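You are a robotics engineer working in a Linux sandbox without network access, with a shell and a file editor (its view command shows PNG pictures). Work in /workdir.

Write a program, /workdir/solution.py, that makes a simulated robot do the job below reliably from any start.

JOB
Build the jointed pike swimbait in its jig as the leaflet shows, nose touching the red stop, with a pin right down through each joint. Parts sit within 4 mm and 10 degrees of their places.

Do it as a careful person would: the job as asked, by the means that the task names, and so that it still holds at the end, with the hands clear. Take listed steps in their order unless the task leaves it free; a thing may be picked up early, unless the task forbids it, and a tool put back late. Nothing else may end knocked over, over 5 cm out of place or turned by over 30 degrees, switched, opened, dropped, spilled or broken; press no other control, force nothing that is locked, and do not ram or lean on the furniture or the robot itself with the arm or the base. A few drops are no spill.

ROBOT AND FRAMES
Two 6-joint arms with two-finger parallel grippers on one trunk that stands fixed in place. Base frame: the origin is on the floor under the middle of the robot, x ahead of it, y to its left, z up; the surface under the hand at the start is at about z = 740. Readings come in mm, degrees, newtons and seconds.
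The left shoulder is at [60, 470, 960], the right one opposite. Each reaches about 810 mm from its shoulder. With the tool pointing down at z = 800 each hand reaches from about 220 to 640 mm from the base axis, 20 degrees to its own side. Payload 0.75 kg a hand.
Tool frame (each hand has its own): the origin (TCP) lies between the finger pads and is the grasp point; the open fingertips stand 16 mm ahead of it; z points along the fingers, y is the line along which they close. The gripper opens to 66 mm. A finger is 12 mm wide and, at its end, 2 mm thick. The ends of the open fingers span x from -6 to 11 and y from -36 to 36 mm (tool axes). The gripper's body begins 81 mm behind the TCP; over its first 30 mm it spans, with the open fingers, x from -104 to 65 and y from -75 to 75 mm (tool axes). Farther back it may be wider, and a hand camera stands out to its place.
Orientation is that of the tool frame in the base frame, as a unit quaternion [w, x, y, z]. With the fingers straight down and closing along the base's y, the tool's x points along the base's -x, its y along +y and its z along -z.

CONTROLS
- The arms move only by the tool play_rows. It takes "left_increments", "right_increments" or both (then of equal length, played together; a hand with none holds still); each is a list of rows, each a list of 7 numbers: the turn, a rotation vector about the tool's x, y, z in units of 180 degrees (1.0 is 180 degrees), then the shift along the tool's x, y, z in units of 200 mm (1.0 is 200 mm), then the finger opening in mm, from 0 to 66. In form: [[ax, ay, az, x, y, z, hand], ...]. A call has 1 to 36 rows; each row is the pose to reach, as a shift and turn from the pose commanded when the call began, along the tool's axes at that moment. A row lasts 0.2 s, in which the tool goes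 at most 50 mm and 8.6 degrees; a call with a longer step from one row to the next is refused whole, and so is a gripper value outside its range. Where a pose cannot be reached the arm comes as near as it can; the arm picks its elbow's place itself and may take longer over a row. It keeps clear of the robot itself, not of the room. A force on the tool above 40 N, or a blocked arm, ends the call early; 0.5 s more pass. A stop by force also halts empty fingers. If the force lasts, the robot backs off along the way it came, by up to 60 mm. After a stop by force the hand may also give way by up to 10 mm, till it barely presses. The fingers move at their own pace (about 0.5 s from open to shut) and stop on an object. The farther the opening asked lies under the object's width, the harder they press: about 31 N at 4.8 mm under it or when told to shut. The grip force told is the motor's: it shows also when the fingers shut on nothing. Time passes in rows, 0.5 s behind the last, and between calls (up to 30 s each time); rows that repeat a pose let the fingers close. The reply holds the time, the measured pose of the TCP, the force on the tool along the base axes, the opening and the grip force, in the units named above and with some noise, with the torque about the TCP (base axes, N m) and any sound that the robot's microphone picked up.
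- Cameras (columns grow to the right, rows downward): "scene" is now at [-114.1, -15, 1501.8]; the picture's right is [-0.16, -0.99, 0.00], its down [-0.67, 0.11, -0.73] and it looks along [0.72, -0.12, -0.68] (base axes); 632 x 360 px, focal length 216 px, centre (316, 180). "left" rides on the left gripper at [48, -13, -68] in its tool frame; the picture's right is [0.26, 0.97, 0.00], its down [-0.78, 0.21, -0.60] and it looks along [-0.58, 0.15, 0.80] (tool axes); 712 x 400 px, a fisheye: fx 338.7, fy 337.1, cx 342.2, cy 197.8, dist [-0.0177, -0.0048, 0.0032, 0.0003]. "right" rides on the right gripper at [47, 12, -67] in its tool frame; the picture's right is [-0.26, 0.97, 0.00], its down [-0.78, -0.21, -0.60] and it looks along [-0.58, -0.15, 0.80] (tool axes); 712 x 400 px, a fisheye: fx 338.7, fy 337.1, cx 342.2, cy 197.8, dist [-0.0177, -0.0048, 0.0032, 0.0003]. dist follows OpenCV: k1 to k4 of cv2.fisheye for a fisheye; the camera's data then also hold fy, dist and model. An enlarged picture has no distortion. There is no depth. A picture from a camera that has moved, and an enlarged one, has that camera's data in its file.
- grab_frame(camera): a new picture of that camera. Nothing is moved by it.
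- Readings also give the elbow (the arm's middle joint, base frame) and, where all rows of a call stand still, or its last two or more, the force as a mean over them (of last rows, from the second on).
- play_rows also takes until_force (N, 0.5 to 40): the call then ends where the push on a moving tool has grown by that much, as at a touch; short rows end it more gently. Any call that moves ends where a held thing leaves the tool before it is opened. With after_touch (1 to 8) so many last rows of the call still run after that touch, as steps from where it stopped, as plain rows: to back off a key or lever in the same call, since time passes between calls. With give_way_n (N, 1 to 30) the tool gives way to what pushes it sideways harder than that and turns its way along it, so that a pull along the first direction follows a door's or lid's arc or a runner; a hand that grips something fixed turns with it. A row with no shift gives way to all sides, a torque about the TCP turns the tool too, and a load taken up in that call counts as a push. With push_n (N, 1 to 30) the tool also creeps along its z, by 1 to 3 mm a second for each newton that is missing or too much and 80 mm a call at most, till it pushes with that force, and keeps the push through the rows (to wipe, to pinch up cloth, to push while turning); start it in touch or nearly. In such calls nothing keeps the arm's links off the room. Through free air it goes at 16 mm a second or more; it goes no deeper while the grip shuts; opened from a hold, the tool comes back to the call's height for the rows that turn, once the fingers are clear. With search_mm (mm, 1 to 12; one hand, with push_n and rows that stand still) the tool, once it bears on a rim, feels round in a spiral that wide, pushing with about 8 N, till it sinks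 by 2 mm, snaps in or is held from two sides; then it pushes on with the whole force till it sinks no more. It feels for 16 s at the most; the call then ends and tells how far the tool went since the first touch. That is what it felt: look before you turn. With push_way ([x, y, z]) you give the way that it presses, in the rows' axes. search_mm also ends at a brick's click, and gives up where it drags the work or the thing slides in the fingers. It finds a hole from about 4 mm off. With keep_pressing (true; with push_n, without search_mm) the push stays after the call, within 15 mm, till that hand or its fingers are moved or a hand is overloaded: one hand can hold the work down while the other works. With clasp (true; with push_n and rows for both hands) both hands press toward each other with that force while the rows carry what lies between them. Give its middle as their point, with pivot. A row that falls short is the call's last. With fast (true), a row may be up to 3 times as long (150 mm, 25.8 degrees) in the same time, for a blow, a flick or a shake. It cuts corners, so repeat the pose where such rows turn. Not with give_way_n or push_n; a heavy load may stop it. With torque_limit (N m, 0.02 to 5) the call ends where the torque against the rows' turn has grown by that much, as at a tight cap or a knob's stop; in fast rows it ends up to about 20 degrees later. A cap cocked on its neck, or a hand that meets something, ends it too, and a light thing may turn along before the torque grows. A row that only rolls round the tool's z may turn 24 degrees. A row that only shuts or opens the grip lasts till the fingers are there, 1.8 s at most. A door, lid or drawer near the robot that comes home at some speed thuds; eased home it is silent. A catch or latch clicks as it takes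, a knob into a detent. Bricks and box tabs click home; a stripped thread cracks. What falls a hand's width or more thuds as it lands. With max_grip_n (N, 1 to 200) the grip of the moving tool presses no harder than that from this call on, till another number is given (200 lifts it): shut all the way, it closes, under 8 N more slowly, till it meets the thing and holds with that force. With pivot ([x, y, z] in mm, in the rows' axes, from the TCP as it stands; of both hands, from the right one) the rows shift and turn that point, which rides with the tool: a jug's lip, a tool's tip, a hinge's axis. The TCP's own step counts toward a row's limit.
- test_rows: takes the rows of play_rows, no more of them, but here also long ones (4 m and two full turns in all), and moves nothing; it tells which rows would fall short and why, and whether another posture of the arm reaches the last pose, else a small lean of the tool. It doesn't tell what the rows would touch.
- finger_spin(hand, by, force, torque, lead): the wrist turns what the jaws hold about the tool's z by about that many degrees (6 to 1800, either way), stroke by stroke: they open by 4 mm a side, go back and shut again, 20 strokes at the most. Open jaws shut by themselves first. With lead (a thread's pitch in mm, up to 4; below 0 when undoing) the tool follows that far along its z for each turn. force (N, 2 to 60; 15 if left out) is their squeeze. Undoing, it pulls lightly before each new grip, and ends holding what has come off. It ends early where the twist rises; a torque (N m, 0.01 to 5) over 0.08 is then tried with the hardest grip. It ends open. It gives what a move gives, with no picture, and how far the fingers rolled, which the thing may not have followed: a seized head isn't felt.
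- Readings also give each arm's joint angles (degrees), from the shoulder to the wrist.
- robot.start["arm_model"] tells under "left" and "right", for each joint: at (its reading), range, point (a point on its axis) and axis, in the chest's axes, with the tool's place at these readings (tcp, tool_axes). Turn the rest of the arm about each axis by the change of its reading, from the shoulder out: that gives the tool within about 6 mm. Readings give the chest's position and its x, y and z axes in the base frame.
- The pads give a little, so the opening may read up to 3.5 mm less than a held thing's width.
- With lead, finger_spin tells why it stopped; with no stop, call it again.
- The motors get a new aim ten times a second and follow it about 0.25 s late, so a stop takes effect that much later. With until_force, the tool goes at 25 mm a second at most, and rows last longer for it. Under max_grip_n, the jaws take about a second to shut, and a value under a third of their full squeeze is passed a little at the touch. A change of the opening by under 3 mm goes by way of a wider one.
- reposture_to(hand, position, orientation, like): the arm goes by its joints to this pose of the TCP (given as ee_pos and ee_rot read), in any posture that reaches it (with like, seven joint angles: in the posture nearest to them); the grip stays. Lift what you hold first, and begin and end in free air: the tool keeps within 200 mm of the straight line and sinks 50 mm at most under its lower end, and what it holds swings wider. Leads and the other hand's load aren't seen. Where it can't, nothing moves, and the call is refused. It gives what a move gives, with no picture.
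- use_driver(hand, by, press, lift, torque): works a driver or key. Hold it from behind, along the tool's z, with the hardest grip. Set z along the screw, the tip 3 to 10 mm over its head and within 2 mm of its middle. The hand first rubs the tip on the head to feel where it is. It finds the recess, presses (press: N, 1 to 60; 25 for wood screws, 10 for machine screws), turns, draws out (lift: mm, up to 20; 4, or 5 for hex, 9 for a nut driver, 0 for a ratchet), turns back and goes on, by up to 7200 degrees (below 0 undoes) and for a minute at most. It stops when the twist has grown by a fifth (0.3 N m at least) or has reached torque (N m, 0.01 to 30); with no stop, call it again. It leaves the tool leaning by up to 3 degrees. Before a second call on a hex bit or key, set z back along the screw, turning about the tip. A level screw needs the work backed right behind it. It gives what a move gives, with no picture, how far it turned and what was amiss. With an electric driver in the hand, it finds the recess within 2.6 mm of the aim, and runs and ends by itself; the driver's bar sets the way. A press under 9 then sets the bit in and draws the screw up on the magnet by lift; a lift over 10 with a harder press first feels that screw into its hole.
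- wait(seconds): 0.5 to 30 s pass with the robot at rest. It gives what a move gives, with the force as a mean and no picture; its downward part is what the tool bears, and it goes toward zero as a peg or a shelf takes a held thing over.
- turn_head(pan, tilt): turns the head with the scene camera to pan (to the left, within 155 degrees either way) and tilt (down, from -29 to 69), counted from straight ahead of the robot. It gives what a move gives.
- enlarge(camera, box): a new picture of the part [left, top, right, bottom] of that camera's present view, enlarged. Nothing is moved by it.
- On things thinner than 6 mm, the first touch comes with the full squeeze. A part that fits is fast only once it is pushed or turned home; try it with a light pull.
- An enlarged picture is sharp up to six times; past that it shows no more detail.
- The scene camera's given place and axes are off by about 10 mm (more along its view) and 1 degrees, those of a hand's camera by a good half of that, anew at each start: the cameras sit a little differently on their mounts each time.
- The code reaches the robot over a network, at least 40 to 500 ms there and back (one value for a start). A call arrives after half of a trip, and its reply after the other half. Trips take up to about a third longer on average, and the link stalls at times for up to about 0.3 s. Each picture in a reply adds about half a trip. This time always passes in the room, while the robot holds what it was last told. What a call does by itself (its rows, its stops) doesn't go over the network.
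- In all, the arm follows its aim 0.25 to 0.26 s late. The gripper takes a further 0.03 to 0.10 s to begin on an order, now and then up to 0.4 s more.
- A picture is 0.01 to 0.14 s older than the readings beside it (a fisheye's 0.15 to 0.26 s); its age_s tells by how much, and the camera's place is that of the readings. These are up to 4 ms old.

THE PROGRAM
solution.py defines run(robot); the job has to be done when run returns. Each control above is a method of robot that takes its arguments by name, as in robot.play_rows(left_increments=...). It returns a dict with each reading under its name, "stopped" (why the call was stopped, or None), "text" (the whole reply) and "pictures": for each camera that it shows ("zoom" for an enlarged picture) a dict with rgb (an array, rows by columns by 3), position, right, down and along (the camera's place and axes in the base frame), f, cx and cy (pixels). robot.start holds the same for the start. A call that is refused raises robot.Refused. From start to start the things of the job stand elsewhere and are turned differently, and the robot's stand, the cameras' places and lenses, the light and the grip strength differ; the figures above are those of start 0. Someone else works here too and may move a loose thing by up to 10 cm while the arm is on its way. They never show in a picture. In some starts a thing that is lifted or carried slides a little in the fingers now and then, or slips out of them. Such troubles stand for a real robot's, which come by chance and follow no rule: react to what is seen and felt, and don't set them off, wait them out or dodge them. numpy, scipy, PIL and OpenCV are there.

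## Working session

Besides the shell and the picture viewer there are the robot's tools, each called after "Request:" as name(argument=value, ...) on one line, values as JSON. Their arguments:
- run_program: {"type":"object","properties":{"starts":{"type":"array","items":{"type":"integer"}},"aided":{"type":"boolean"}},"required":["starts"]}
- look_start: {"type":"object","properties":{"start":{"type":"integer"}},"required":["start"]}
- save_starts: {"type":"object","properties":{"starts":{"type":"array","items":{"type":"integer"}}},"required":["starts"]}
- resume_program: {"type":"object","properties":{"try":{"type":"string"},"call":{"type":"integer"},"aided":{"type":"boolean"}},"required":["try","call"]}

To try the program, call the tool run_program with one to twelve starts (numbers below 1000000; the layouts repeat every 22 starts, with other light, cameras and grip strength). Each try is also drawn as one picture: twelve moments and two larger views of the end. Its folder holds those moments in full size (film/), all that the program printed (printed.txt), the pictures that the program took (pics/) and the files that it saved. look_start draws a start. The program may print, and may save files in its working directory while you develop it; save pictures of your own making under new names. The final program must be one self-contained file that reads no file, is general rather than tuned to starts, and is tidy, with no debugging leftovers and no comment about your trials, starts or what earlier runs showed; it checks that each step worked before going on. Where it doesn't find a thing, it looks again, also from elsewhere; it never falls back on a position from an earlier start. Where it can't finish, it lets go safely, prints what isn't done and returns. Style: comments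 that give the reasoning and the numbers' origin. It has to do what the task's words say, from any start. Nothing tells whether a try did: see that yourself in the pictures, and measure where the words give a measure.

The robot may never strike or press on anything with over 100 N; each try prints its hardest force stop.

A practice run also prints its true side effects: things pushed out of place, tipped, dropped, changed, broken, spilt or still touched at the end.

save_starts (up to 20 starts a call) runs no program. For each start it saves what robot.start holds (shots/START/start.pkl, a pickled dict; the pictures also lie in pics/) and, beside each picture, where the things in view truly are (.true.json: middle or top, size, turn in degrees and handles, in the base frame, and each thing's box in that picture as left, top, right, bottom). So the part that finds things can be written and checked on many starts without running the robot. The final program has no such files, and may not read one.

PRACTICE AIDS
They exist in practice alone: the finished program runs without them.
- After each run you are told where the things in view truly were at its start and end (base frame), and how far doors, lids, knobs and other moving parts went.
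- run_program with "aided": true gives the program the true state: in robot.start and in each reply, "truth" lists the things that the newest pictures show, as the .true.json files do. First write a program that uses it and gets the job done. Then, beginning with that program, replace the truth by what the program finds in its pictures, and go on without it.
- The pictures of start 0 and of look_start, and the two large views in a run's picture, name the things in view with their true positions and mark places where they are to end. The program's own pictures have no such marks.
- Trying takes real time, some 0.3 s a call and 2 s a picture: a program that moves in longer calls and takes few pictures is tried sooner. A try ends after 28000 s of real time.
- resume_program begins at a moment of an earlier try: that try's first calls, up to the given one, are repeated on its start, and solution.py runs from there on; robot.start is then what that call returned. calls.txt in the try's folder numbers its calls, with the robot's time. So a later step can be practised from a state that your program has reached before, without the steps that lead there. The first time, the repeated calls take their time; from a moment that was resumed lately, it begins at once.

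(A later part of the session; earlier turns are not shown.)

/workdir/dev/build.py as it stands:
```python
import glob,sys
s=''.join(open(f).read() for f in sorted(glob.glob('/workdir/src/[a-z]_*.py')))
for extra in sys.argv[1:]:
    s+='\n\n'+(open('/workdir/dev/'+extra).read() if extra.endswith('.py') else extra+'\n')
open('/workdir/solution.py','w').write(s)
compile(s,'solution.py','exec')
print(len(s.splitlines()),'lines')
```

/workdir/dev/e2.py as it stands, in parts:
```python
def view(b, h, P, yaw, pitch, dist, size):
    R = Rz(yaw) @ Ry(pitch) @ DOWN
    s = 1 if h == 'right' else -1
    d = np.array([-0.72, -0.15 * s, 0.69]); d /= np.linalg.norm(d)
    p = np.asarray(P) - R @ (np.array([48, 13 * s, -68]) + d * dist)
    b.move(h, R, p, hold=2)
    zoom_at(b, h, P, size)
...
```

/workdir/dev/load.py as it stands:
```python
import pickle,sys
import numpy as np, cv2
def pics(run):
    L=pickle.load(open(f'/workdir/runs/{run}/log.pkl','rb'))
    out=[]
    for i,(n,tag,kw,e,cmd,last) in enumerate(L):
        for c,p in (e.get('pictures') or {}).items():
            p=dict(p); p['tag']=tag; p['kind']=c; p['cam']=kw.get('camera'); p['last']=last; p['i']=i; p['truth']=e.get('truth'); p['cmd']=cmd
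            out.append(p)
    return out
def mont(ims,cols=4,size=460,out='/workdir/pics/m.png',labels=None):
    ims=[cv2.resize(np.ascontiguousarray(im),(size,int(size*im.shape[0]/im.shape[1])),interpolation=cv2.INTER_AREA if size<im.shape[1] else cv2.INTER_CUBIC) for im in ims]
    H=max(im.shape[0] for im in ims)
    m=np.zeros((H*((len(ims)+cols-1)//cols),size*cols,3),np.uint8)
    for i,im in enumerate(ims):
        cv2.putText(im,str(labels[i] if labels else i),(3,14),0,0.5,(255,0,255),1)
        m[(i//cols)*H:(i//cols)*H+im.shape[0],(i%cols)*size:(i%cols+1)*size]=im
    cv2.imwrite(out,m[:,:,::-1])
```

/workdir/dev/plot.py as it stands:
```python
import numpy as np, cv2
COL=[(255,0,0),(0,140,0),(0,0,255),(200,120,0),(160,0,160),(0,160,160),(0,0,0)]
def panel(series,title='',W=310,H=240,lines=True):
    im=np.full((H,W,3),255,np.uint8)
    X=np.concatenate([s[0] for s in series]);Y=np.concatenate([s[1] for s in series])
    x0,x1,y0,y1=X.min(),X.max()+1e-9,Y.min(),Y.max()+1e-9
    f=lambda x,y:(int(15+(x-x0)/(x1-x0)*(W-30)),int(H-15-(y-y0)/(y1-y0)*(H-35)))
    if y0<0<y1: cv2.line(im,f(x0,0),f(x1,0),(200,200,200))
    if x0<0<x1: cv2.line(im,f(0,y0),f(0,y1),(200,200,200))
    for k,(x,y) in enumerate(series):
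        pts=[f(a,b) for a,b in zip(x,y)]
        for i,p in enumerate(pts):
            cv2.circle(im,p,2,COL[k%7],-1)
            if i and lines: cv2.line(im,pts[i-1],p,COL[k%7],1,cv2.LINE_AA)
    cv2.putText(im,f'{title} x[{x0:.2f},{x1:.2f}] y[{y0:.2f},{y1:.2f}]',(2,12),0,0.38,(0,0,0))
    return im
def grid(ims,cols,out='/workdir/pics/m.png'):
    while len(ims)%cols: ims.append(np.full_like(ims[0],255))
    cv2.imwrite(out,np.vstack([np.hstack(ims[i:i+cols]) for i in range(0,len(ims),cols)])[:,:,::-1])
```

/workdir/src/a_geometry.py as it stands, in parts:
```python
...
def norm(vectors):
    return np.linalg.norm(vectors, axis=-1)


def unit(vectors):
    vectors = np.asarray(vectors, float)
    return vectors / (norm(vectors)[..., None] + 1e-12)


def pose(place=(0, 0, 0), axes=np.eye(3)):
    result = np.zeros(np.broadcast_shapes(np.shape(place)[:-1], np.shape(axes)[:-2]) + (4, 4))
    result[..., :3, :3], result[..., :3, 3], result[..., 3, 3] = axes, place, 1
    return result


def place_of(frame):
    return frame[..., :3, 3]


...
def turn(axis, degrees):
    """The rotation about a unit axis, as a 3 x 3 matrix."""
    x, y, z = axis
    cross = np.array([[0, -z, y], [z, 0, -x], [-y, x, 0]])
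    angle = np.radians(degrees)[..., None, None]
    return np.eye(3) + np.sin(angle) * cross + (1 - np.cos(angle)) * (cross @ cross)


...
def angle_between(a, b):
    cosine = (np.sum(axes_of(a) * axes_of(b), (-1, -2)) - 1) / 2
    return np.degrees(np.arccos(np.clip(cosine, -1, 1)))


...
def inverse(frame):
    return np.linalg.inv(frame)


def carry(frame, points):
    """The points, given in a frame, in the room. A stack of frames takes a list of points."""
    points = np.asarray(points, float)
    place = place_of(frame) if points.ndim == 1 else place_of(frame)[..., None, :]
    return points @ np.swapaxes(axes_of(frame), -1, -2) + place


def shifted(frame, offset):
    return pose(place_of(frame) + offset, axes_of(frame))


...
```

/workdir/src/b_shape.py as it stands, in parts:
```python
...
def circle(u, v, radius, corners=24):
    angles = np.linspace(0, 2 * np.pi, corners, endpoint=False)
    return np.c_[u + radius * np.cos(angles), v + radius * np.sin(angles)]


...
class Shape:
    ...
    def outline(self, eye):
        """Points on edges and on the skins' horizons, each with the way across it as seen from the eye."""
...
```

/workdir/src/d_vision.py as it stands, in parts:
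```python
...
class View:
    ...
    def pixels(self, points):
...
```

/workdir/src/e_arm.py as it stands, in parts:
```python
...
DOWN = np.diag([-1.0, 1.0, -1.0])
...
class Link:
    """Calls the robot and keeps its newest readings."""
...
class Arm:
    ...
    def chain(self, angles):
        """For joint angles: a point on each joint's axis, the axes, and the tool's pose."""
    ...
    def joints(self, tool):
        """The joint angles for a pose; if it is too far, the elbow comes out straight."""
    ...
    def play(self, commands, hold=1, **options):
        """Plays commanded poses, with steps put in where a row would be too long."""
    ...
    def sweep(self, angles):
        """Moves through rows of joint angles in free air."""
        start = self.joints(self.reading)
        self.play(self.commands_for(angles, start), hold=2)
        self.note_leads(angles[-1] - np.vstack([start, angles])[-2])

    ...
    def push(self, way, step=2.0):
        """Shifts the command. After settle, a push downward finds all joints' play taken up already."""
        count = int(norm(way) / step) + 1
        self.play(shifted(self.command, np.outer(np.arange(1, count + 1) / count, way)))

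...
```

View /workdir/start0/pics/000_scene.png

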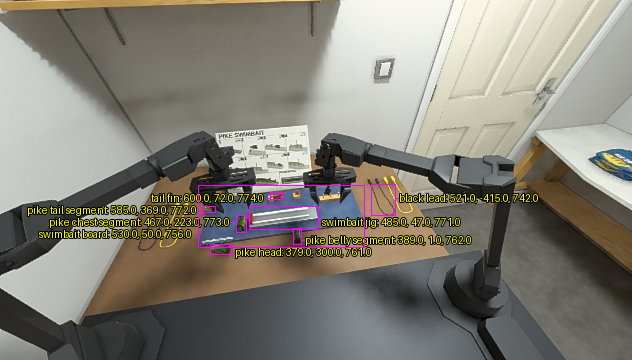

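```bash
cd /workdir && python3 - <<'E'
import pickle,numpy as np
np.set_printoptions(precision=2, suppress=True, linewidth=200)
D=pickle.load(open('runs/011_start0/data.pkl','rb'))
for i,d in enumerate(D):
    if d[0] in('q5','q3','q1'):
        print(d[0],d[1][[0,2,4]],d[2],d[3])
E
```

```text
q5 [0.  0.  0.1] [-0.03  0.58 -0.65 -0.03  0.39 -0.17] [ 0.02  0.59 -0.61 -0.08  0.32 -0.08]
q5 [0.  0.  0.2] [-0.04  0.57 -0.61 -0.03  0.36 -0.17] [ 0.02  0.59 -0.51 -0.08  0.32 -0.08]
q5 [0.  0.  0.3] [-0.01  0.65 -0.75 -0.21  0.7  -0.14] [ 0.02  0.59 -0.61 -0.18  0.62 -0.08]
q5 [0.  0.  0.4] [ 0.04  0.55 -0.43 -0.38  0.53  0.03] [ 0.02  0.59 -0.41 -0.28  0.52 -0.08]
q5 [0.  0.  0.5] [ 0.04  0.52 -0.36 -0.38  0.49  0.05] [ 0.02  0.49 -0.41 -0.28  0.52 -0.08]
q5 [0.  0.  0.6] [-0.    0.52 -0.44 -0.06  1.22  0.01] [ 0.02  0.59 -0.41 -0.08  1.22 -0.08]
q5 [0.  0.  0.7] [-0.    0.57 -0.54 -0.05  1.27 -0.01] [ 0.02  0.59 -0.41 -0.08  1.12  0.02]
q5 [0.  0.  0.8] [ 0.01  0.56 -0.49 -0.1   1.12 -0.03] [ 0.02  0.49 -0.41 -0.08  1.02  0.02]
q5 [0.  0.  0.9] [ 0.01  0.54 -0.31 -0.1   0.95 -0.07] [ 0.02  0.49 -0.21 -0.08  0.82  0.02]
q5 [0. 0. 1.] [-0.01  0.5  -0.23 -0.25  1.29 -0.07] [ 0.02  0.49 -0.21 -0.18  1.32  0.02]
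q5 [0.  0.  1.1] [ 0.01  0.52 -0.27 -0.27  1.33  0.02] [ 0.02  0.49 -0.21 -0.18  1.32  0.02]
q5 [0.  0.  1.2] [ 0.01  0.49 -0.22 -0.28  1.31  0.04] [ 0.02  0.49 -0.21 -0.18  1.32  0.02]
q5 [0.  0.  1.1] [ 0.01  0.54 -0.31 -0.27  1.35  0.03] [ 0.02  0.49 -0.21 -0.18  1.22  0.02]
q5 [0. 0. 1.] [ 0.02  0.5  -0.25 -0.28  1.32  0.04] [ 0.02  0.49 -0.21 -0.18  1.22  0.02]
q5 [0.  0.  0.9] [ 0.01  0.49 -0.22 -0.28  1.31  0.04] [ 0.02  0.49 -0.21 -0.18  1.32  0.02]
q5 [0.  0.  0.8] [-0.01  0.49 -0.26 -0.21  1.44 -0.12] [ 0.02  0.49 -0.31 -0.18  1.52  0.02]
q5 [0.  0.  0.7] [ 0.    0.52 -0.36 -0.12  1.37 -0.14] [ 0.02  0.49 -0.31 -0.08  1.32  0.02]
q5 [0.  0.  0.6] [ 0.01  0.57 -0.45 -0.12  1.44  0.02] [ 0.02  0.49 -0.31 -0.08  1.32  0.02]
q5 [0.  0.  0.5] [-0.04  0.5  -0.36 -0.03  1.27 -0.04] [ 0.02  0.49 -0.41 -0.08  1.32  0.02]
q5 [0.  0.  0.4] [ 0.01  0.55 -0.49 -0.15  1.38  0.02] [ 0.02  0.49 -0.41 -0.08  1.32  0.02]
q5 [0.  0.  0.3] [-0.02  0.56 -0.63 -0.03  1.37 -0.06] [ 0.02  0.59 -0.61 -0.08  1.32  0.02]
q5 [0.  0.  0.2] [ 0.01  0.6  -0.66  0.01  0.63 -0.02] [ 0.02  0.49 -0.61  0.12  0.62  0.02]
q5 [0.  0.  0.1] [ 0.01  0.6  -0.66  0.01  0.63 -0.02] [ 0.02  0.49 -0.61  0.12  0.62 -0.08]
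q5 [0. 0. 0.] [-0.03  0.57 -0.63  0.11  0.48 -0.07] [ 0.02  0.49 -0.61  0.12  0.52 -0.08]
q5 [ 0.   0.  -0.1] [-0.03  0.57 -0.63  0.11  0.48 -0.07] [ 0.02  0.59 -0.61  0.12  0.52 -0.08]
q5 [ 0.   0.  -0.2] [-0.03  0.57 -0.63  0.11  0.48 -0.07] [ 0.02  0.59 -0.61  0.12  0.52 -0.08]
q5 [ 0.   0.  -0.3] [ 0.01  0.59 -0.65 -0.02  0.52  0.02] [ 0.02  0.59 -0.61  0.12  0.52 -0.08]
q5 [ 0.   0.  -0.4] [-0.04  0.64 -0.77  0.15  0.66 -0.13] [ 0.02  0.59 -0.61  0.12  0.52 -0.08]
q5 [ 0.   0.  -0.5] [ 0.03  0.55 -0.55  0.04 -0.15  0.03] [ 0.02  0.59 -0.51  0.22 -0.18 -0.08]
q5 [ 0.   0.  -0.6] [ 0.    0.56 -0.59  0.11 -0.02 -0.12] [ 0.02  0.59 -0.61  0.22 -0.08 -0.08]
q5 [ 0.   0.  -0.3] [-0.01  0.56 -0.59  0.07  0.35 -0.01] [ 0.02  0.59 -0.61  0.12  0.42 -0.08]
q5 [ 0.  0. -0.] [-0.01  0.59 -0.65  0.07  0.38 -0.02] [ 0.02  0.59 -0.51  0.12  0.32 -0.08]
q3 [ 0.   0.1 -0. ] [-0.03  0.53 -0.55 -0.12  0.29  0.38] [ 0.02  0.59 -0.61 -0.08  0.32  0.52]
q3 [ 0.   0.2 -0. ] [ 0.    0.63 -0.68 -0.24  0.37  0.44] [ 0.02  0.59 -0.51 -0.18  0.22  0.52]
q3 [ 0.   0.3 -0. ] [ 0.01  0.54 -0.21 -0.31 -0.01  0.51] [ 0.02  0.49 -0.31 -0.18  0.12  0.52]
q3 [ 0.   0.4 -0. ] [ 0.01  0.55 -0.28  0.08  0.28  0.06] [ 0.02  0.49 -0.21  0.12  0.22  0.02]
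q3 [ 0.   0.5 -0. ] [ 0.01  0.54 -0.24  0.07  0.25  0.06] [ 0.02  0.49 -0.21  0.12  0.22  0.02]
q3 [ 0.   0.6 -0. ] [ 0.01  0.56 -0.22  0.07  0.23  0.07] [ 0.02  0.49 -0.11  0.12  0.12  0.02]
q3 [ 0.   0.7 -0. ] [-0.01  0.55  0.41  0.    0.09  0.11] [-0.08  0.49  0.49  0.02  0.12  0.02]
q3 [ 0.   0.8 -0. ] [-0.02  0.54  0.41  0.02  0.07 -0.07] [-0.08  0.49  0.49  0.02  0.12  0.02]
q3 [ 0.   0.9 -0. ] [-0.03  0.52  0.57 -0.   -0.07 -0.03] [-0.08  0.49  0.69 -0.08 -0.08  0.02]
q3 [ 0.  1. -0.] [-0.04  0.5   0.59 -0.18  0.2  -0.01] [-0.08  0.49  0.69 -0.18  0.22  0.02]
q3 [ 0.   1.1 -0. ] [-0.01  0.52  0.68 -0.33  0.14  0.1 ] [-0.08  0.49  0.79 -0.18  0.02  0.02]
q3 [ 0.   1.2 -0. ] [ 0.01  0.45  0.86 -0.35  0.04  0.16] [-0.08  0.49  0.89 -0.18  0.02  0.02]
q3 [ 0.   1.1 -0. ] [ 0.    0.43  0.9  -0.35  0.02  0.16] [-0.08  0.49  0.89 -0.28  0.02  0.02]
q3 [ 0.  1. -0.] [ 0.    0.41  0.96 -0.34 -0.04  0.01] [ 0.02  0.49  0.89 -0.28  0.02  0.02]
q3 [ 0.   0.9 -0. ] [-0.02  0.45  0.85 -0.28  0.26  0.07] [ 0.02  0.49  0.79 -0.28  0.32  0.02]
q3 [ 0.   0.8 -0. ] [ 0.02  0.51  0.71 -0.36  0.49  0.09] [ 0.02  0.49  0.79 -0.28  0.42  0.02]
q3 [ 0.   0.7 -0. ] [ 0.03  0.43  0.85 -0.31  0.19  0.14] [ 0.02  0.49  0.79 -0.18  0.32  0.02]
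q3 [ 0.   0.6 -0. ] [-0.02  0.54  0.58 -0.12  0.42  0.04] [ 0.02  0.49  0.69 -0.08  0.32  0.02]
q3 [ 0.   0.5 -0. ] [-0.01  0.51  0.19 -0.17  0.5   0.08] [ 0.02  0.49  0.29 -0.08  0.52  0.02]
q3 [ 0.   0.4 -0. ] [-0.03  0.55 -0.32  0.01  0.94  0.02] [ 0.02  0.49 -0.21  0.02  0.92  0.02]
q3 [ 0.   0.3 -0. ] [-0.03  0.58 -0.42  0.02  1.01 -0.  ] [ 0.02  0.49 -0.31  0.02  0.92  0.02]
q3 [ 0.   0.2 -0. ] [-0.02  0.51 -0.3   0.06  0.58 -0.1 ] [-0.08  0.49 -0.31  0.12  0.52 -0.08]
q3 [ 0.   0.1 -0. ] [-0.03  0.52 -0.33  0.06  0.6  -0.11] [ 0.02  0.49 -0.31  0.12  0.62 -0.08]
q3 [ 0.  0. -0.] [-0.02  0.62 -0.61  0.03  1.02 -0.18] [ 0.02  0.49 -0.51  0.02  0.92 -0.08]
q3 [ 0.  -0.1 -0. ] [-0.04  0.56 -0.59 -0.17  0.4   0.05] [ 0.02  0.49 -0.51 -0.18  0.32  0.12]
q3 [ 0.  -0.2 -0. ] [-0.02  0.52 -0.5  -0.24  0.6   0.07] [-0.08  0.49 -0.51 -0.18  0.62  0.12]
q3 [ 0.  -0.3 -0. ] [-0.02  0.54 -0.57 -0.24  0.65  0.04] [-0.08  0.59 -0.61 -0.18  0.62  0.12]
q3 [ 0.  -0.4 -0. ] [-0.03  0.52 -1.1  -0.07  1.05  0.  ] [-0.08  0.59 -1.11 -0.08  1.02  0.12]
q3 [ 0.  -0.5 -0. ] [-0.06  0.49 -0.97  0.09  0.19 -0.02] [-0.08  0.59 -1.11  0.02  0.32  0.02]
q3 [ 0.  -0.6 -0. ] [-0.03  0.53 -1.03  0.02  0.36 -0.08] [-0.08  0.59 -1.11  0.12  0.52 -0.18]
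q3 [ 0.  -0.3 -0. ] [-0.05  0.55 -1.12 -0.06  0.54 -0.19] [-0.08  0.59 -1.11 -0.08  0.62 -0.18]
q3 [ 0.  0. -0.] [-0.06  0.57 -0.71 -0.08  0.21 -0.24] [-0.08  0.59 -0.61 -0.18  0.12 -0.18]
q1 [ 0.1  0.  -0. ] [-0.05  0.65 -1.19 -0.13  0.59  0.49] [-0.08  0.69 -1.21 -0.08  0.62  0.52]
q1 [ 0.2  0.  -0. ] [-0.05  0.8  -1.26 -0.01  0.67 -0.12] [-0.08  0.69 -0.91 -0.08  0.42 -0.08]
q1 [ 0.3  0.  -0. ] [-0.01  0.7  -1.04 -0.06  0.43 -0.18] [ 0.02  0.69 -0.91 -0.08  0.42 -0.08]
q1 [ 0.4  0.  -0. ] [ 0.05  0.73 -1.03 -0.2   0.44 -0.06] [ 0.02  0.69 -0.91 -0.08  0.42 -0.08]
q1 [ 0.5  0.  -0. ] [ 0.15  0.63 -0.88 -0.1   0.39  0.01] [ 0.12  0.69 -0.91 -0.18  0.42  0.02]
q1 [ 0.6  0.  -0. ] [ 0.21  0.65 -0.86 -0.24  0.4   0.13] [ 0.22  0.69 -0.91 -0.18  0.42  0.12]
q1 [ 0.7  0.  -0. ] [ 0.34  0.65 -0.81 -0.25  0.49  0.17] [ 0.32  0.69 -0.81 -0.18  0.52  0.22]
q1 [ 0.8  0.  -0. ] [ 0.36  0.71 -0.93 -0.15  0.41  0.16] [ 0.32  0.69 -0.81 -0.18  0.32  0.22]
q1 [ 0.9  0.  -0. ] [ 0.59  0.66 -0.71 -0.36  0.57  0.22] [ 0.52  0.69 -0.71 -0.28  0.62  0.22]
q1 [ 1.  0. -0.] [ 0.68  0.62 -0.65 -0.39  0.56  0.24] [ 0.62  0.69 -0.71 -0.28  0.62  0.22]
q1 [ 1.1  0.  -0. ] [ 0.8   0.67 -0.73 -0.36  0.7   0.17] [ 0.82  0.69 -0.71 -0.28  0.72  0.22]
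q1 [ 1.2  0.  -0. ] [ 0.94  0.62 -0.71 -0.39  0.65  0.24] [ 0.92  0.69 -0.81 -0.28  0.72  0.22]
q1 [ 1.1  0.  -0. ] [ 0.96  0.63 -0.72 -0.39  0.66  0.25] [ 0.92  0.69 -0.81 -0.38  0.72  0.22]
q1 [ 1.  0. -0.] [ 0.97  0.68 -0.82 -0.4   0.69  0.17] [ 0.92  0.69 -0.81 -0.38  0.62  0.22]
q1 [ 0.9  0.  -0. ] [ 0.97  0.68 -0.82 -0.4   0.69  0.17] [ 0.92  0.69 -0.81 -0.38  0.62  0.22]
q1 [ 0.8  0.  -0. ] [ 0.97  0.63 -0.74  0.06  0.81 -0.02] [ 0.92  0.69 -0.81  0.12  0.92  0.02]
q1 [ 0.7  0.  -0. ] [ 0.96  0.66 -0.84  0.07  0.87 -0.05] [ 0.92  0.69 -0.81  0.12  0.92  0.02]
q1 [ 0.6  0.  -0. ] [ 0.94  0.7  -0.86  0.02  0.75  0.05] [ 0.92  0.69 -0.91  0.12  0.82  0.02]
q1 [ 0.5  0.  -0. ] [ 0.83  0.71 -0.93  0.05  0.77 -0.08] [ 0.82  0.69 -0.91  0.12  0.72  0.02]
q1 [ 0.4  0.  -0. ] [ 0.72  0.69 -0.85  0.06  0.68 -0.17] [ 0.72  0.69 -0.91  0.12  0.72 -0.08]
q1 [ 0.3  0.  -0. ] [ 0.61  0.75 -1.01  0.1   0.76 -0.24] [ 0.62  0.69 -0.91  0.12  0.72 -0.08]
q1 [ 0.2  0.  -0. ] [ 0.48  0.67 -0.87  0.05  0.59 -0.07] [ 0.52  0.69 -0.91  0.12  0.62 -0.08]
q1 [ 0.1  0.  -0. ] [ 0.46  0.72 -0.99  0.06  0.64 -0.11] [ 0.42  0.69 -0.91  0.12  0.52 -0.08]
q1 [ 0.  0. -0.] [ 0.26  0.76 -1.    0.08  0.59 -0.14] [ 0.22  0.69 -0.91  0.12  0.52 -0.08]
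q1 [-0.1  0.  -0. ] [ 0.14  0.77 -1.01  0.05  0.46 -0.06] [ 0.12  0.69 -0.81  0.12  0.32 -0.08]
q1 [-0.2  0.  -0. ] [ 0.12  0.73 -0.97 -0.09  0.84 -0.09] [ 0.12  0.69 -0.91 -0.08  0.72 -0.08]
q1 [-0.3  0.  -0. ] [ 0.02  0.72 -0.93 -0.08  0.78 -0.18] [ 0.02  0.69 -0.91 -0.08  0.72 -0.08]
q1 [-0.4  0.  -0. ] [-0.13  0.75 -0.96 -0.06  0.76 -0.17] [-0.08  0.69 -0.91 -0.08  0.72 -0.08]
q1 [-0.5  0.  -0. ] [-0.22  0.78 -1.   -0.06  0.77 -0.09] [-0.18  0.69 -0.91 -0.08  0.72 -0.08]
q1 [-0.6  0.  -0. ] [-0.23  0.73 -0.86 -0.14  0.45 -0.1 ] [-0.28  0.69 -0.91 -0.08  0.52 -0.08]
q1 [-0.3  0.  -0. ] [-0.26  0.8  -1.02 -0.01  0.38 -0.26] [-0.28  0.69 -0.81 -0.08  0.22 -0.08]
q1 [-0.  0. -0.] [-0.26  0.76 -0.88 -0.03  0.28 -0.23] [-0.28  0.69 -0.71 -0.08  0.22  0.02]
```

```bash
cd /workdir && cat runs/010_start0/printed.txt | cut -c1-150 | head -70; head -20 runs/010_start0/calls.txt; ls runs/010_start0
```

```text
True [ 49.27 -16.88 -69.71]
True [ 58.29   8.4  -77.23]
   t 4.3 miss [-3.6  -1.9   1.2  -1.03 -0.46 -0.11] F [4.1, -0.8, 0.7]
pose [51.61 45.95 64.41 -2.73 24.68  3.61]
   t 8.4 miss [-1.3   0.4  -1.2  -0.57 -0.07  0.24] F [-6.6, -4.8, 0.9]
settle
   t 11.0 miss [-0.5   2.2   2.5   0.29 -0.02  0.04] F [-2.9, -3.0, 2.2]
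   t 13.6 miss [-0.1  -0.2   1.1   0.25  0.08  0.06] F [-2.9, -2.6, 1.8]
   t 16.1 miss [-0.2  -0.7  -3.3   0.05  0.27  0.01] F [-3.8, -5.3, 0.4]
   t 18.6 miss [ 1.3   0.8   4.    0.53 -0.18 -0.01] F [-1.1, -2.0, 1.7]
   t 21.2 miss [-1.5  -0.6  -3.   -0.4   0.17  0.2 ] F [-3.8, -3.1, 1.5]
push
   t 22.6 miss [-1.   -0.3  -3.1  -0.4   0.17  0.2 ] F [-2.4, -2.8, 1.7]
   t 23.9 miss [-0.9  -0.3  -2.   -0.4   0.17  0.2 ] F [-2.9, -2.9, 1.7]
   t 25.3 miss [-0.5  -0.1  -1.7  -0.25  0.08  0.26] F [-2.9, -2.8, 2.0]
   t 26.7 miss [ 0.2   0.6   0.3  -0.   -0.09  0.21] F [-1.2, -0.3, 1.4]
settle
   t 29.2 miss [-0.9   1.2   0.6   0.29  0.1  -0.04] F [-4.5, -4.9, -0.1]
   t 31.8 miss [ 0.    0.5   3.1   0.47 -0.05 -0.03] F [-2.5, -2.4, 1.1]
   t 34.3 miss [ 0.4  -0.1  -3.4   0.19  0.    0.29] F [-5.3, -4.3, 1.5]
   t 36.9 miss [ 0.5  -0.2   1.7   0.11  0.02  0.11] F [-3.4, -3.4, 0.4]
   t 39.5 miss [ 0.3  -0.7   0.    0.27 -0.07  0.18] F [-3.4, -3.1, 0.6]
glide up
   t 41.0 miss [ 0.2  -2.1  -0.7  -0.2   0.04 -0.13] F [2.8, 1.9, -3.3]
   t 42.6 miss [-0.1  -1.2  -0.1  -0.52  0.28  0.04] F [0.6, -0.3, -1.0]
   t 44.5 miss [-1.5  -1.4  -2.   -0.49  1.02 -0.21] F [0.3, 0.0, -1.6]
settle
   t 47.1 miss [ 0.7   0.    1.1   0.28 -0.14 -0.11] F [-4.4, -5.1, 1.2]
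   t 49.6 miss [-0.1  -0.3  -0.6   0.28 -0.14 -0.11] F [-4.1, -4.2, 0.7]
   t 52.1 miss [ 0.2   1.4   1.7   0.44 -0.23 -0.05] F [-2.8, -3.5, 1.9]
   t 54.7 miss [-1.8  -0.5  -1.3   0.36 -0.15  0.07] F [-4.2, -3.9, 0.4]
   t 57.2 miss [ 0.1   1.    1.1   0.36 -0.15  0.07] F [-3.1, -3.7, -0.4]
glide y
   t 58.8 miss [ 0.3  -1.6  -1.5  -0.26  0.17 -0.15] F [-4.0, -5.9, 1.7]
   t 60.5 miss [ 0.7  -3.2  -1.3  -0.56  0.31 -0.24] F [-3.7, -5.9, 1.6]
   t 62.5 miss [ 0.7  -2.7  -1.4  -0.6   0.41 -0.22] F [-4.5, -5.6, 0.4]
   t 64.4 miss [ 1.4  -0.9   1.    0.06 -0.01 -0.02] F [-4.5, -6.2, 0.1]
{1: array([0.27, 0.22, 0.7 , 0.3 , 0.3 , 0.3 ]), -1: array([-0.25, -1.5 , -0.18, -0.3 , -0.59, -0.34])}
   t 70.1 miss [-3.9   1.6  -1.7   1.48 -0.23  0.23] F [3.8, 0.2, -0.1]
pose [-37.12  42.11  64.31 -17.92  62.38  59.68]
   t 74.3 miss [-4.6  -2.6  -2.4  -0.04  0.72  0.36] F [-5.7, 4.0, 0.0]
settle
   t 76.8 miss [ 0.9  -6.2   4.5  -0.53 -0.39 -0.34] F [-0.6, -0.6, 1.5]
   t 79.3 miss [-1.3   0.7  -2.6  -0.12  0.24 -0.04] F [-2.8, 1.5, 0.4]
   t 81.9 miss [ 1.7   0.5   2.8  -0.11 -0.09 -0.07] F [0.1, 0.3, 1.4]
   t 84.5 miss [ 1.1   0.1   1.5  -0.2  -0.32  0.06] F [0.9, -1.0, 1.6]
   t 87.0 miss [-2.5   0.1  -1.5   0.05  0.07 -0.09] F [-1.3, 1.4, 1.8]
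push
   t 88.3 miss [-1.5  -0.6  -1.4  -0.12 -0.11 -0.14] F [0.0, 0.2, 0.8]
   t 89.7 miss [-0.7  -1.1  -1.1  -0.19 -0.17 -0.05] F [1.7, -2.0, 2.8]
   t 91.0 miss [-0.4  -1.4  -0.2  -0.2  -0.19 -0.13] F [0.6, -1.2, 1.0]
   t 92.4 miss [-0.4  -1.3  -0.2  -0.2  -0.19 -0.13] F [-0.5, -0.5, 1.3]
settle
   t 94.9 miss [ 2.   -4.8   5.2  -0.61 -0.63 -0.3 ] F [-0.6, -0.5, 1.2]
   t 97.5 miss [-1.1  -0.2   0.    0.05  0.38 -0.15] F [-0.6, -0.3, 1.6]
   t 100.0 miss [ 0.2   0.2  -1.    0.05  0.38 -0.15] F [-0.9, -0.9, 1.8]
   t 102.5 miss [-0.1   0.6  -0.5   0.05  0.57 -0.02] F [-1.0, 0.9, 1.3]
   t 105.1 miss [ 0.2  -0.5   1.3   0.13 -0.3   0.14] F [-0.9, 0.2, 1.5]
glide up
   t 106.4 miss [-1.1  -0.7   0.2   0.29  0.43 -0.32] F [-0.9, 0.7, -2.9]
   t 108.0 miss [-0.8  -0.2  -3.6   0.37  0.38 -0.15] F [4.9, -4.6, -1.0]
   t 110.1 miss [-0.4  -1.   -1.1   0.21  0.22 -0.12] F [3.0, -3.1, -1.1]
settle
   t 112.7 miss [ 1.5  -3.9   3.8  -0.36 -0.19 -0.13] F [-2.2, 1.7, 0.7]
   t 115.2 miss [-0.5  -1.6  -0.1  -0.44 -0.29 -0.28] F [-1.1, 0.2, 1.6]
   t 117.8 miss [-0.5  -0.1   1.2  -0.03 -0.17 -0.05] F [-0.3, 0.2, 1.3]
   t 120.3 miss [ 0.9  -0.1   0.5  -0.2  -0.32  0.06] F [-0.7, -0.7, 1.1]
   t 122.8 miss [-0.3   0.9  -0.8  -0.12 -0.24  0.04] F [-1.4, 0.9, 0.6]
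glide y
   t 124.4 miss [-2.2  -1.6  -2.    0.29  0.41 -0.48] F [6.3, -5.4, -1.5]
1 4.3 s play_rows
2 8.4 s play_rows
3 11.0 s play_rows
4 13.6 s play_rows
5 16.1 s play_rows
6 18.6 s play_rows
7 21.2 s play_rows
8 22.6 s play_rows
9 23.9 s play_rows
10 25.3 s play_rows
11 26.7 s play_rows
12 29.2 s play_rows
13 31.8 s play_rows
14 34.3 s play_rows
15 36.9 s play_rows
16 39.5 s play_rows
17 41.0 s play_rows
18 42.6 s play_rows
19 44.5 s play_rows
20 47.1 s play_rows
calls.txt
film
film.png
pics
printed.txt
solution.py
```

```bash
cd /workdir && cat > dev/x3.py <<'E'
import pickle
np.set_printoptions(precision=2, suppress=True, linewidth=200)
def run(robot):
    link=Link(robot); L,R=Arm(link,'left'),Arm(link,'right')
    def go(a,T):
        q0,q1=a.joints(a.reading),a.joints(T); a.sweep(q0+np.linspace(0,1,16)[1:,None]*(q1-q0))
    a=R; T=pose([485,60,880],turn(Z,50)@turn(Y,-45)@DOWN)
    go(L,pose([380,520,1000],DOWN)); go(a,shifted(T,30*Z)); a.push(-30*Z)
    D=[]
    def step(tag,d,hold=1):
        a.play([shifted(a.command,d)],hold=hold)
        r=link.readings
        D.append((tag,a.command,a.reading,np.array(r['right_joint angles']),r['right_wrist_force'],r['time']))
    out=unit((place_of(T)-a.shoulder)*[1,1,0]); side=np.cross(Z,out)
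    for tag,way in (('down',-Z),('side',side),('out',out)):
        for d,n in ((0.5,16),(-0.5,28),(0.5,16)):
            for k in range(n): step(tag,d*way)
    pickle.dump(D,open('data.pkl','wb'))
E
python3 dev/build.py x3.py
```

```text
941 lines
```

Request:
run_program(starts=[0], aided=true)

```text
start 0: the program ran to its end; ended at 218 s after 183 calls; force stops 0; side effects: none; picture: runs/012_start0/film.png
truly, at the start (base frame, mm): pike head middle [379.0, 300.0, 761.0], turned -109.0 degrees; pike chest segment middle [467.0, 223.0, 773.0], turned -5.0 degrees; pike belly segment middle [389.0, 1.0, 762.0], turned -178.0 degrees; pike tail segment middle [585.0, 369.0, 772.0], turned 75.0 degrees; hinge pin middle [559.0, -139.0, 772.0], turned -90.0 degrees; hinge pin middle [559.0, -209.0, 772.0], turned -90.0 degrees; tail fin middle [600.0, 72.0, 774.0], turned -90.0 degrees; dorsal fin middle [600.0, -22.0, 779.0], turned -90.0 degrees; swimbait jig middle [485.0, 47.0, 771.0], turned -90.0 degrees; swimbait board middle [530.0, 50.0, 756.0], turned -90.0 degrees; black lead middle [521.0, -415.0, 742.0]
truly, at the end (base frame, mm): pike head middle [379.0, 300.0, 761.0], turned -109.0 degrees; pike chest segment middle [467.0, 223.0, 773.0], turned -5.0 degrees; pike belly segment middle [389.0, 1.0, 762.0], turned -178.0 degrees; pike tail segment middle [585.0, 369.0, 772.0], turned 75.0 degrees; hinge pin middle [559.0, -209.0, 772.0], turned -90.0 degrees; tail fin middle [600.0, 72.0, 774.0], turned -90.0 degrees; dorsal fin middle [600.0, -22.0, 779.0], turned -90.0 degrees; swimbait jig middle [485.0, 47.0, 771.0], turned -90.0 degrees; swimbait board middle [530.0, 50.0, 756.0], turned -90.0 degrees;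 swimbait leaflet middle [762.0, 103.0, 873.0], turned -90.0 degrees; yellow lead middle [520.0, 515.0, 742.0]; black lead middle [521.0, 600.0, 742.0]; yellow plug middle [648.0, 535.0, 747.0], turned -90.0 degrees; black plug middle [646.0, 580.0, 747.0], turned -90.0 degrees; black plug middle [646.0, 620.0, 747.0], turned -90.0 degrees
```

```bash
cd /workdir && cat > dev/base.py <<'E'
import sys, pickle, json, time, os, glob
sys.path.insert(0, '/workdir/dev')
from load import pics, mont
for f in sorted(glob.glob('/workdir/src/[a-z]_*.py')):
    exec(compile(open(f).read(), f, 'exec'))
import plot
np.set_printoptions(precision=2, suppress=True, linewidth=200)
class FakeRobot:
    def __init__(self, s=0): self.start = pickle.load(open(f'/workdir/shots/{s}/start.pkl', 'rb'))
def overlay(view, things, obstacles=(), crop=None, scale=1, margin=25):
    pts = [view.pixels(view.outline(t, [*things, *obstacles])[0]) for t in things]
    im = view.rgb
    lo = np.zeros(2, int)
    if crop:
        a = np.vstack(pts if crop is True else pts[:crop])
        if len(a) > 3:
            c = (a.min(0)+a.max(0))/2; r = (a.max(0)-a.min(0)).max()/2+margin
            lo = (c-r).astype(int); n = int(2*r)
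            im = cv2.warpAffine(im, np.c_[np.eye(2), -lo], (n, n)); scale = 712/n
    im = cv2.resize(im, None, fx=scale, fy=scale, interpolation=cv2.INTER_CUBIC)
    for k, p in enumerate(pts):
        for u, v in (p-lo+0.5)*scale-0.5:
            cv2.circle(im, (int(u*8), int(v*8)), 10, [(255, 0, 255), (0, 255, 255), (255, 255, 0), (255, 0, 0), (0, 255, 0), (255,128,0)][k % 6], -1, cv2.LINE_AA, 3)
    return im
E
python3 - <<'E'
exec(open('/workdir/dev/base.py').read())
a=Arm(Link(FakeRobot()),'right')
D=pickle.load(open('runs/012_start0/data.pkl','rb'))
ims=[]
for tag in ('down','side','out'):
    d=[x for x in D if x[0]==tag]
    C=np.array([x[1] for x in d]); R=np.array([x[2] for x in d])
    qc=a.joints(C); qr=a.joints(R); qj=np.array([np.delete(x[3],2) for x in d])*[1,1,1,1,1,1]
    n=np.arange(len(d))
    out=unit((place_of(C[0])-a.shoulder)*[1,1,0]); B=np.array([out,np.cross(Z,out),Z])
    pr=(place_of(R)-place_of(R[0]))@B.T; pc=(place_of(C)-place_of(C[0]))@B.T
    ims.append(plot.panel([(n,pr[:,i]) for i in range(3)]+[(n,pc.sum(1))],tag+' out side z cmd',W=400,H=300))
    for j in (0,1,2,4):
        ims.append(plot.panel([(n,qr[:,j]-qc[0,j]),(n,qc[:,j]-qc[0,j]),(n,(qj[:,j]-qj[0,j])+qr[0,j]-qc[0,j])],f'q{j+1}',W=400,H=300))
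plot.grid(ims,5)
E
```

```text
(no output)
```

View /workdir/pics/m.png

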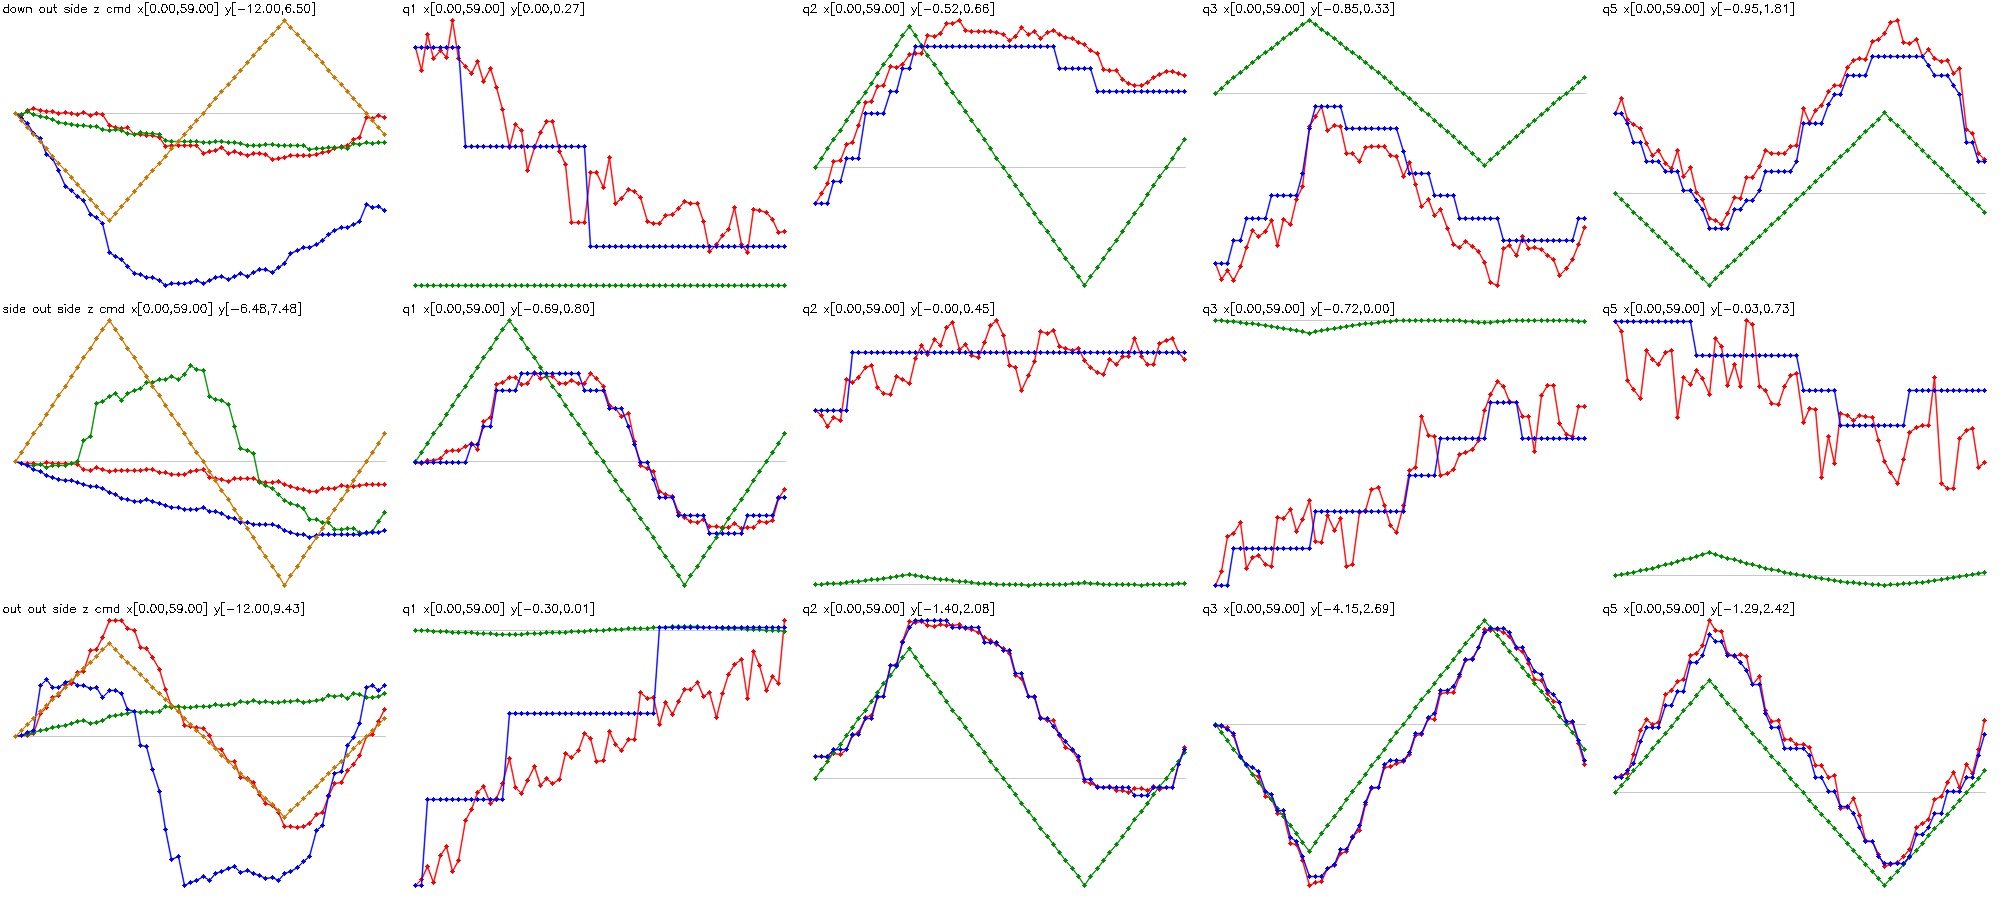

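```bash
cd /workdir && cat > dev/x4.py <<'E'
import pickle
np.set_printoptions(precision=2, suppress=True, linewidth=200)
def run(robot):
    link=Link(robot); L,R=Arm(link,'left'),Arm(link,'right')
    def go(a,T):
        q0,q1=a.joints(a.reading),a.joints(T); a.sweep(q0+np.linspace(0,1,16)[1:,None]*(q1-q0))
    H=np.array([0.24,0.45,0.12,0.1,0.1,0.1]); D=[]
    rng=np.random.default_rng(0)
    for a,o,T in ((R,L,pose([485,60,880],turn(Z,50)@turn(Y,-45)@DOWN)),(L,R,pose([485,80,870],turn(Z,-90)@turn(Y,-20)@DOWN))):
        go(o,pose([380,520*o.outward,1000],DOWN))
        for mode in ('A','B','C'):
            go(a,shifted(T,60*Z)); go(a,shifted(T,10*Z))
            s=H*np.sign(a.joints(shifted(T,10*Z))-a.joints(shifted(T,60*Z)))
            tip=carry(inverse(T),place_of(T)-35*Z)
            for k in range(5):
                goal=carry(T,tip)+np.r_[rng.normal(0,1.5,2),-3*k]
                out=[]
                for it in range(10):
                    e=goal-carry(a.reading,tip); out.append(e)
                    if norm(e[:2])<0.3 and abs(e[2])<1.2: break
                    e=e*[0.8,0.8,0.6 if abs(e[2])>0.7 else 0]
                    qr=a.joints(a.reading); qc=a.joints(a.command)
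                    p,ax,tool=a.chain(qr); Jp=np.cross(ax,carry(tool,tip)-p).T*np.pi/180
                    if mode=='C':
                        W=np.diag([1,0.5,1,0.3,1,0.1]); dq=W@Jp.T@np.linalg.solve(Jp@W@Jp.T,e)
                    else: dq=a.joints(shifted(a.reading,e))-qr
                    sig=abs(dq)*norm(Jp.T)>0.15
                    jump=np.where(sig,np.sign(dq)*H-s,0)
                    if mode=='A': jump[1:]=0
                    da=dq+jump; s=np.clip(s+da,-H,H)
                    a.play([a.chain(qc+da)[2]],hold=0)
                    D.append((a.side,mode,a.command,a.reading))
                print(a.side,mode,len(out),' '.join('%.1f/%.1f'%(norm(e[:2]),e[2]) for e in out),'rot %.1f'%angle_between(T,a.reading))
    pickle.dump(D,open('data.pkl','wb'))
E
python3 dev/build.py x4.py
```

```text
957 lines
```

Request:
run_program(starts=[0], aided=true)

```text
start 0: the program ran to its end; ended at 318 s after 285 calls; force stops 0; side effects: none; picture: runs/013_start0/film.png
truly, at the start (base frame, mm): pike head middle [379.0, 300.0, 761.0], turned -109.0 degrees; pike chest segment middle [467.0, 223.0, 773.0], turned -5.0 degrees; pike belly segment middle [389.0, 1.0, 762.0], turned -178.0 degrees; pike tail segment middle [585.0, 369.0, 772.0], turned 75.0 degrees; hinge pin middle [559.0, -139.0, 772.0], turned -90.0 degrees; hinge pin middle [559.0, -209.0, 772.0], turned -90.0 degrees; tail fin middle [600.0, 72.0, 774.0], turned -90.0 degrees; dorsal fin middle [600.0, -22.0, 779.0], turned -90.0 degrees; swimbait jig middle [485.0, 47.0, 771.0], turned -90.0 degrees; swimbait board middle [530.0, 50.0, 756.0], turned -90.0 degrees; black lead middle [521.0, -415.0, 742.0]
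truly, at the end (base frame, mm): pike head middle [379.0, 300.0, 761.0], turned -109.0 degrees; pike chest segment middle [467.0, 223.0, 773.0], turned -5.0 degrees; pike belly segment middle [389.0, 1.0, 762.0], turned -178.0 degrees; pike tail segment middle [585.0, 369.0, 772.0], turned 75.0 degrees; hinge pin middle [559.0, -139.0, 772.0], turned -90.0 degrees; hinge pin middle [559.0, -174.0, 772.0], turned -90.0 degrees; hinge pin middle [559.0, -209.0, 772.0], turned -90.0 degrees; tail fin middle [600.0, 72.0, 774.0], turned -90.0 degrees; dorsal fin middle [600.0, -22.0, 779.0], turned -90.0 degrees; swimbait jig middle [485.0, 47.0, 771.0], turned -90.0 degrees; swimbait board middle [530.0, 50.0, 756.0], turned -90.0 degrees; swimbait leaflet middle [762.0, 103.0, 873.0], turned -90.0 degrees; yellow lead middle [520.0, -500.0, 742.0]; black lead middle [521.0, -415.0, 742.0]; yellow plug middle [648.0, -520.0, 747.0], turned -90.0 degrees; yellow plug middle [648.0, -480.0, 747.0], turned -90.0 degrees
3.4 0.9/7.7 2.8/8.7 1.7/4.4 1.8/1.8 1.9/0.1 0.4/-0.1 0.5/-0.6 1.5/-0.3 rot 2.3
right B 10 2.5/-9.2 0.2/-3.9 1.0/-1.1 1.3/1.1 2.3/1.9 0.2/1.7 1.1/2.3 1.4/1.6 0.9/-1.4 1.2/-1.8 rot 0.4
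right B 10 4.2/-5.3 2.6/2.5 0.3/2.3 0.4/1.9 0.6/1.6 0.9/0.7 1.6/1.9 1.0/-0.1 0.7/-1.0 0.5/-1.7 rot 0.8
right B 10 2.0/-5.0 2.7/-5.5 1.2/-3.1 0.9/-2.6 0.8/0.5 0.9/0.8 1.7/3.2 1.2/1.5 1.2/1.1 1.4/1.5 rot 1.1
right B 10 1.3/-2.9 1.6/-5.2 1.6/-4.3 1.4/-1.7 1.4/0.3 0.2/1.5 2.1/3.1 1.6/2.2 0.4/0.6 0.2/0.6 rot 0.7
right B 6 2.3/-2.4 0.3/-1.3 0.7/-1.6 2.3/-1.2 2.0/1.1 0.3/1.2 rot 0.6
right C 10 2.4/-8.0 1.3/-4.2 2.1/-2.5 1.2/-0.7 0.9/0.7 1.1/1.0 1.1/2.0 1.3/2.8 1.2/2.7 1.8/0.8 rot 0.4
right C 10 2.7/-2.6 1.9/-2.7 1.4/-1.7 1.6/-0.6 0.5/-0.1 0.5/-0.0 0.4/-0.0 0.6/0.1 1.3/-1.4 1.6/0.6 rot 0.2
right C 10 2.1/-5.1 1.4/-2.2 1.2/-0.3 0.3/-0.0 1.1/0.6 0.4/1.1 0.4/1.1 0.7/-0.1 0.9/0.4 0.6/1.1 rot 0.4
right C 9 2.4/-2.2 2.2/-1.1 0.6/0.1 1.2/-0.7 0.8/0.3 0.7/0.6 0.6/0.6 0.6/-0.6 0.0/-0.5 rot 1.2
right C 8 1.7/-3.5 0.4/-2.0 0.4/-1.6 0.9/-1.7 0.4/0.1 0.7/-0.2 0.8/0.3 0.2/0.2 rot 1.1
left A 5 4.3/-14.8 1.3/-3.8 1.3/-3.3 1.2/-1.7 0.2/-0.0 rot 1.0
left A 10 1.7/-3.0 2.3/-1.2 1.1/0.5 1.2/1.4 1.5/2.6 1.5/1.5 0.6/1.0 0.7/0.5 0.7/0.4 0.7/0.4 rot 0.4
left A 10 0.5/-2.6 1.5/-2.9 0.6/-0.0 0.5/0.8 1.0/1.5 2.4/1.5 2.4/-0.0 1.3/-2.6 0.1/-1.7 1.1/-1.9 rot 0.2
left A 10 2.6/-3.5 3.3/-2.4 0.9/1.2 1.4/5.0 3.9/5.2 1.4/-0.9 1.2/-2.3 2.1/-2.6 1.8/1.0 1.8/1.5 rot 0.3
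left A 10 2.9/-0.9 3.0/-0.6 1.3/-0.5 1.6/-0.5 1.2/-1.4 0.2/-2.5 0.8/-3.1 2.0/-3.3 2.6/-1.8 1.1/2.4 rot 0.5
left B 10 5.6/-14.4 0.9/-2.0 1.4/1.2 3.3/1.3 0.2/-1.8 0.4/-1.3 2.2/-1.6 0.7/0.9 0.3/2.1 0.8/2.1 rot 0.7
left B 10 6.9/-0.5 1.0/-5.7 1.5/-5.1 2.4/-4.2 1.2/-0.2 1.7/3.1 1.7/3.1 2.0/3.1 1.4/-1.8 2.4/-1.9 rot 0.2
left B 9 2.5/-0.4 0.6/-0.4 0.5/-0.2 2.1/-0.9 1.2/-3.4 1.8/-2.9 1.5/-2.0 0.3/0.6 0.2/0.7 rot 0.1
left B 10 3.9/-2.3 1.0/-0.5 1.0/0.3 0.6/0.5 0.7/0.6 0.9/0.7 1.6/1.4 1.0/1.1 1.0/-0.7 2.6/-1.9 rot 0.3
left B 10 1.1/-1.0 1.1/-1.2 1.7/-1.5 1.7/-1.3 0.6/-1.0 1.2/0.3 1.9/1.0 1.8/1.0 0.4/0.9 0.8/0.5 rot 0.2
left C 6 2.3/-11.9 1.3/-4.9 2.3/1.2 1.5/1.2 0.3/1.0 0.3/0.9 rot 0.3
left C 10 3.1/-2.1 1.5/-2.1 1.4/-1.1 0.8/-0.8 1.7/-0.9 0.7/-0.5 1.1/0.2 1.5/0.8 0.4/0.3 0.5/0.2 rot 0.6
left C 10 2.2/-2.6 1.5/-1.7 1.0/-0.6 0.5/-0.4 2.3/-0.7 0.8/-0.4 3.7/-0.0 1.5/-0.5 1.1/-0.4 0.9/-0.2 rot 0.7
left C 10 1.3/-2.8 1.1/-2.7 1.3/-1.3 1.1/1.9 0.7/1.9 0.4/1.7 1.8/2.0 1.4/1.7 0.5/-0.4 2.4/-1.1 rot 1.1
left C 6 2.8/-3.5 2.0/-2.6 1.4/-1.7 0.7/-0.9 0.6/-1.0 0.2/-0.9 rot 0.8
```

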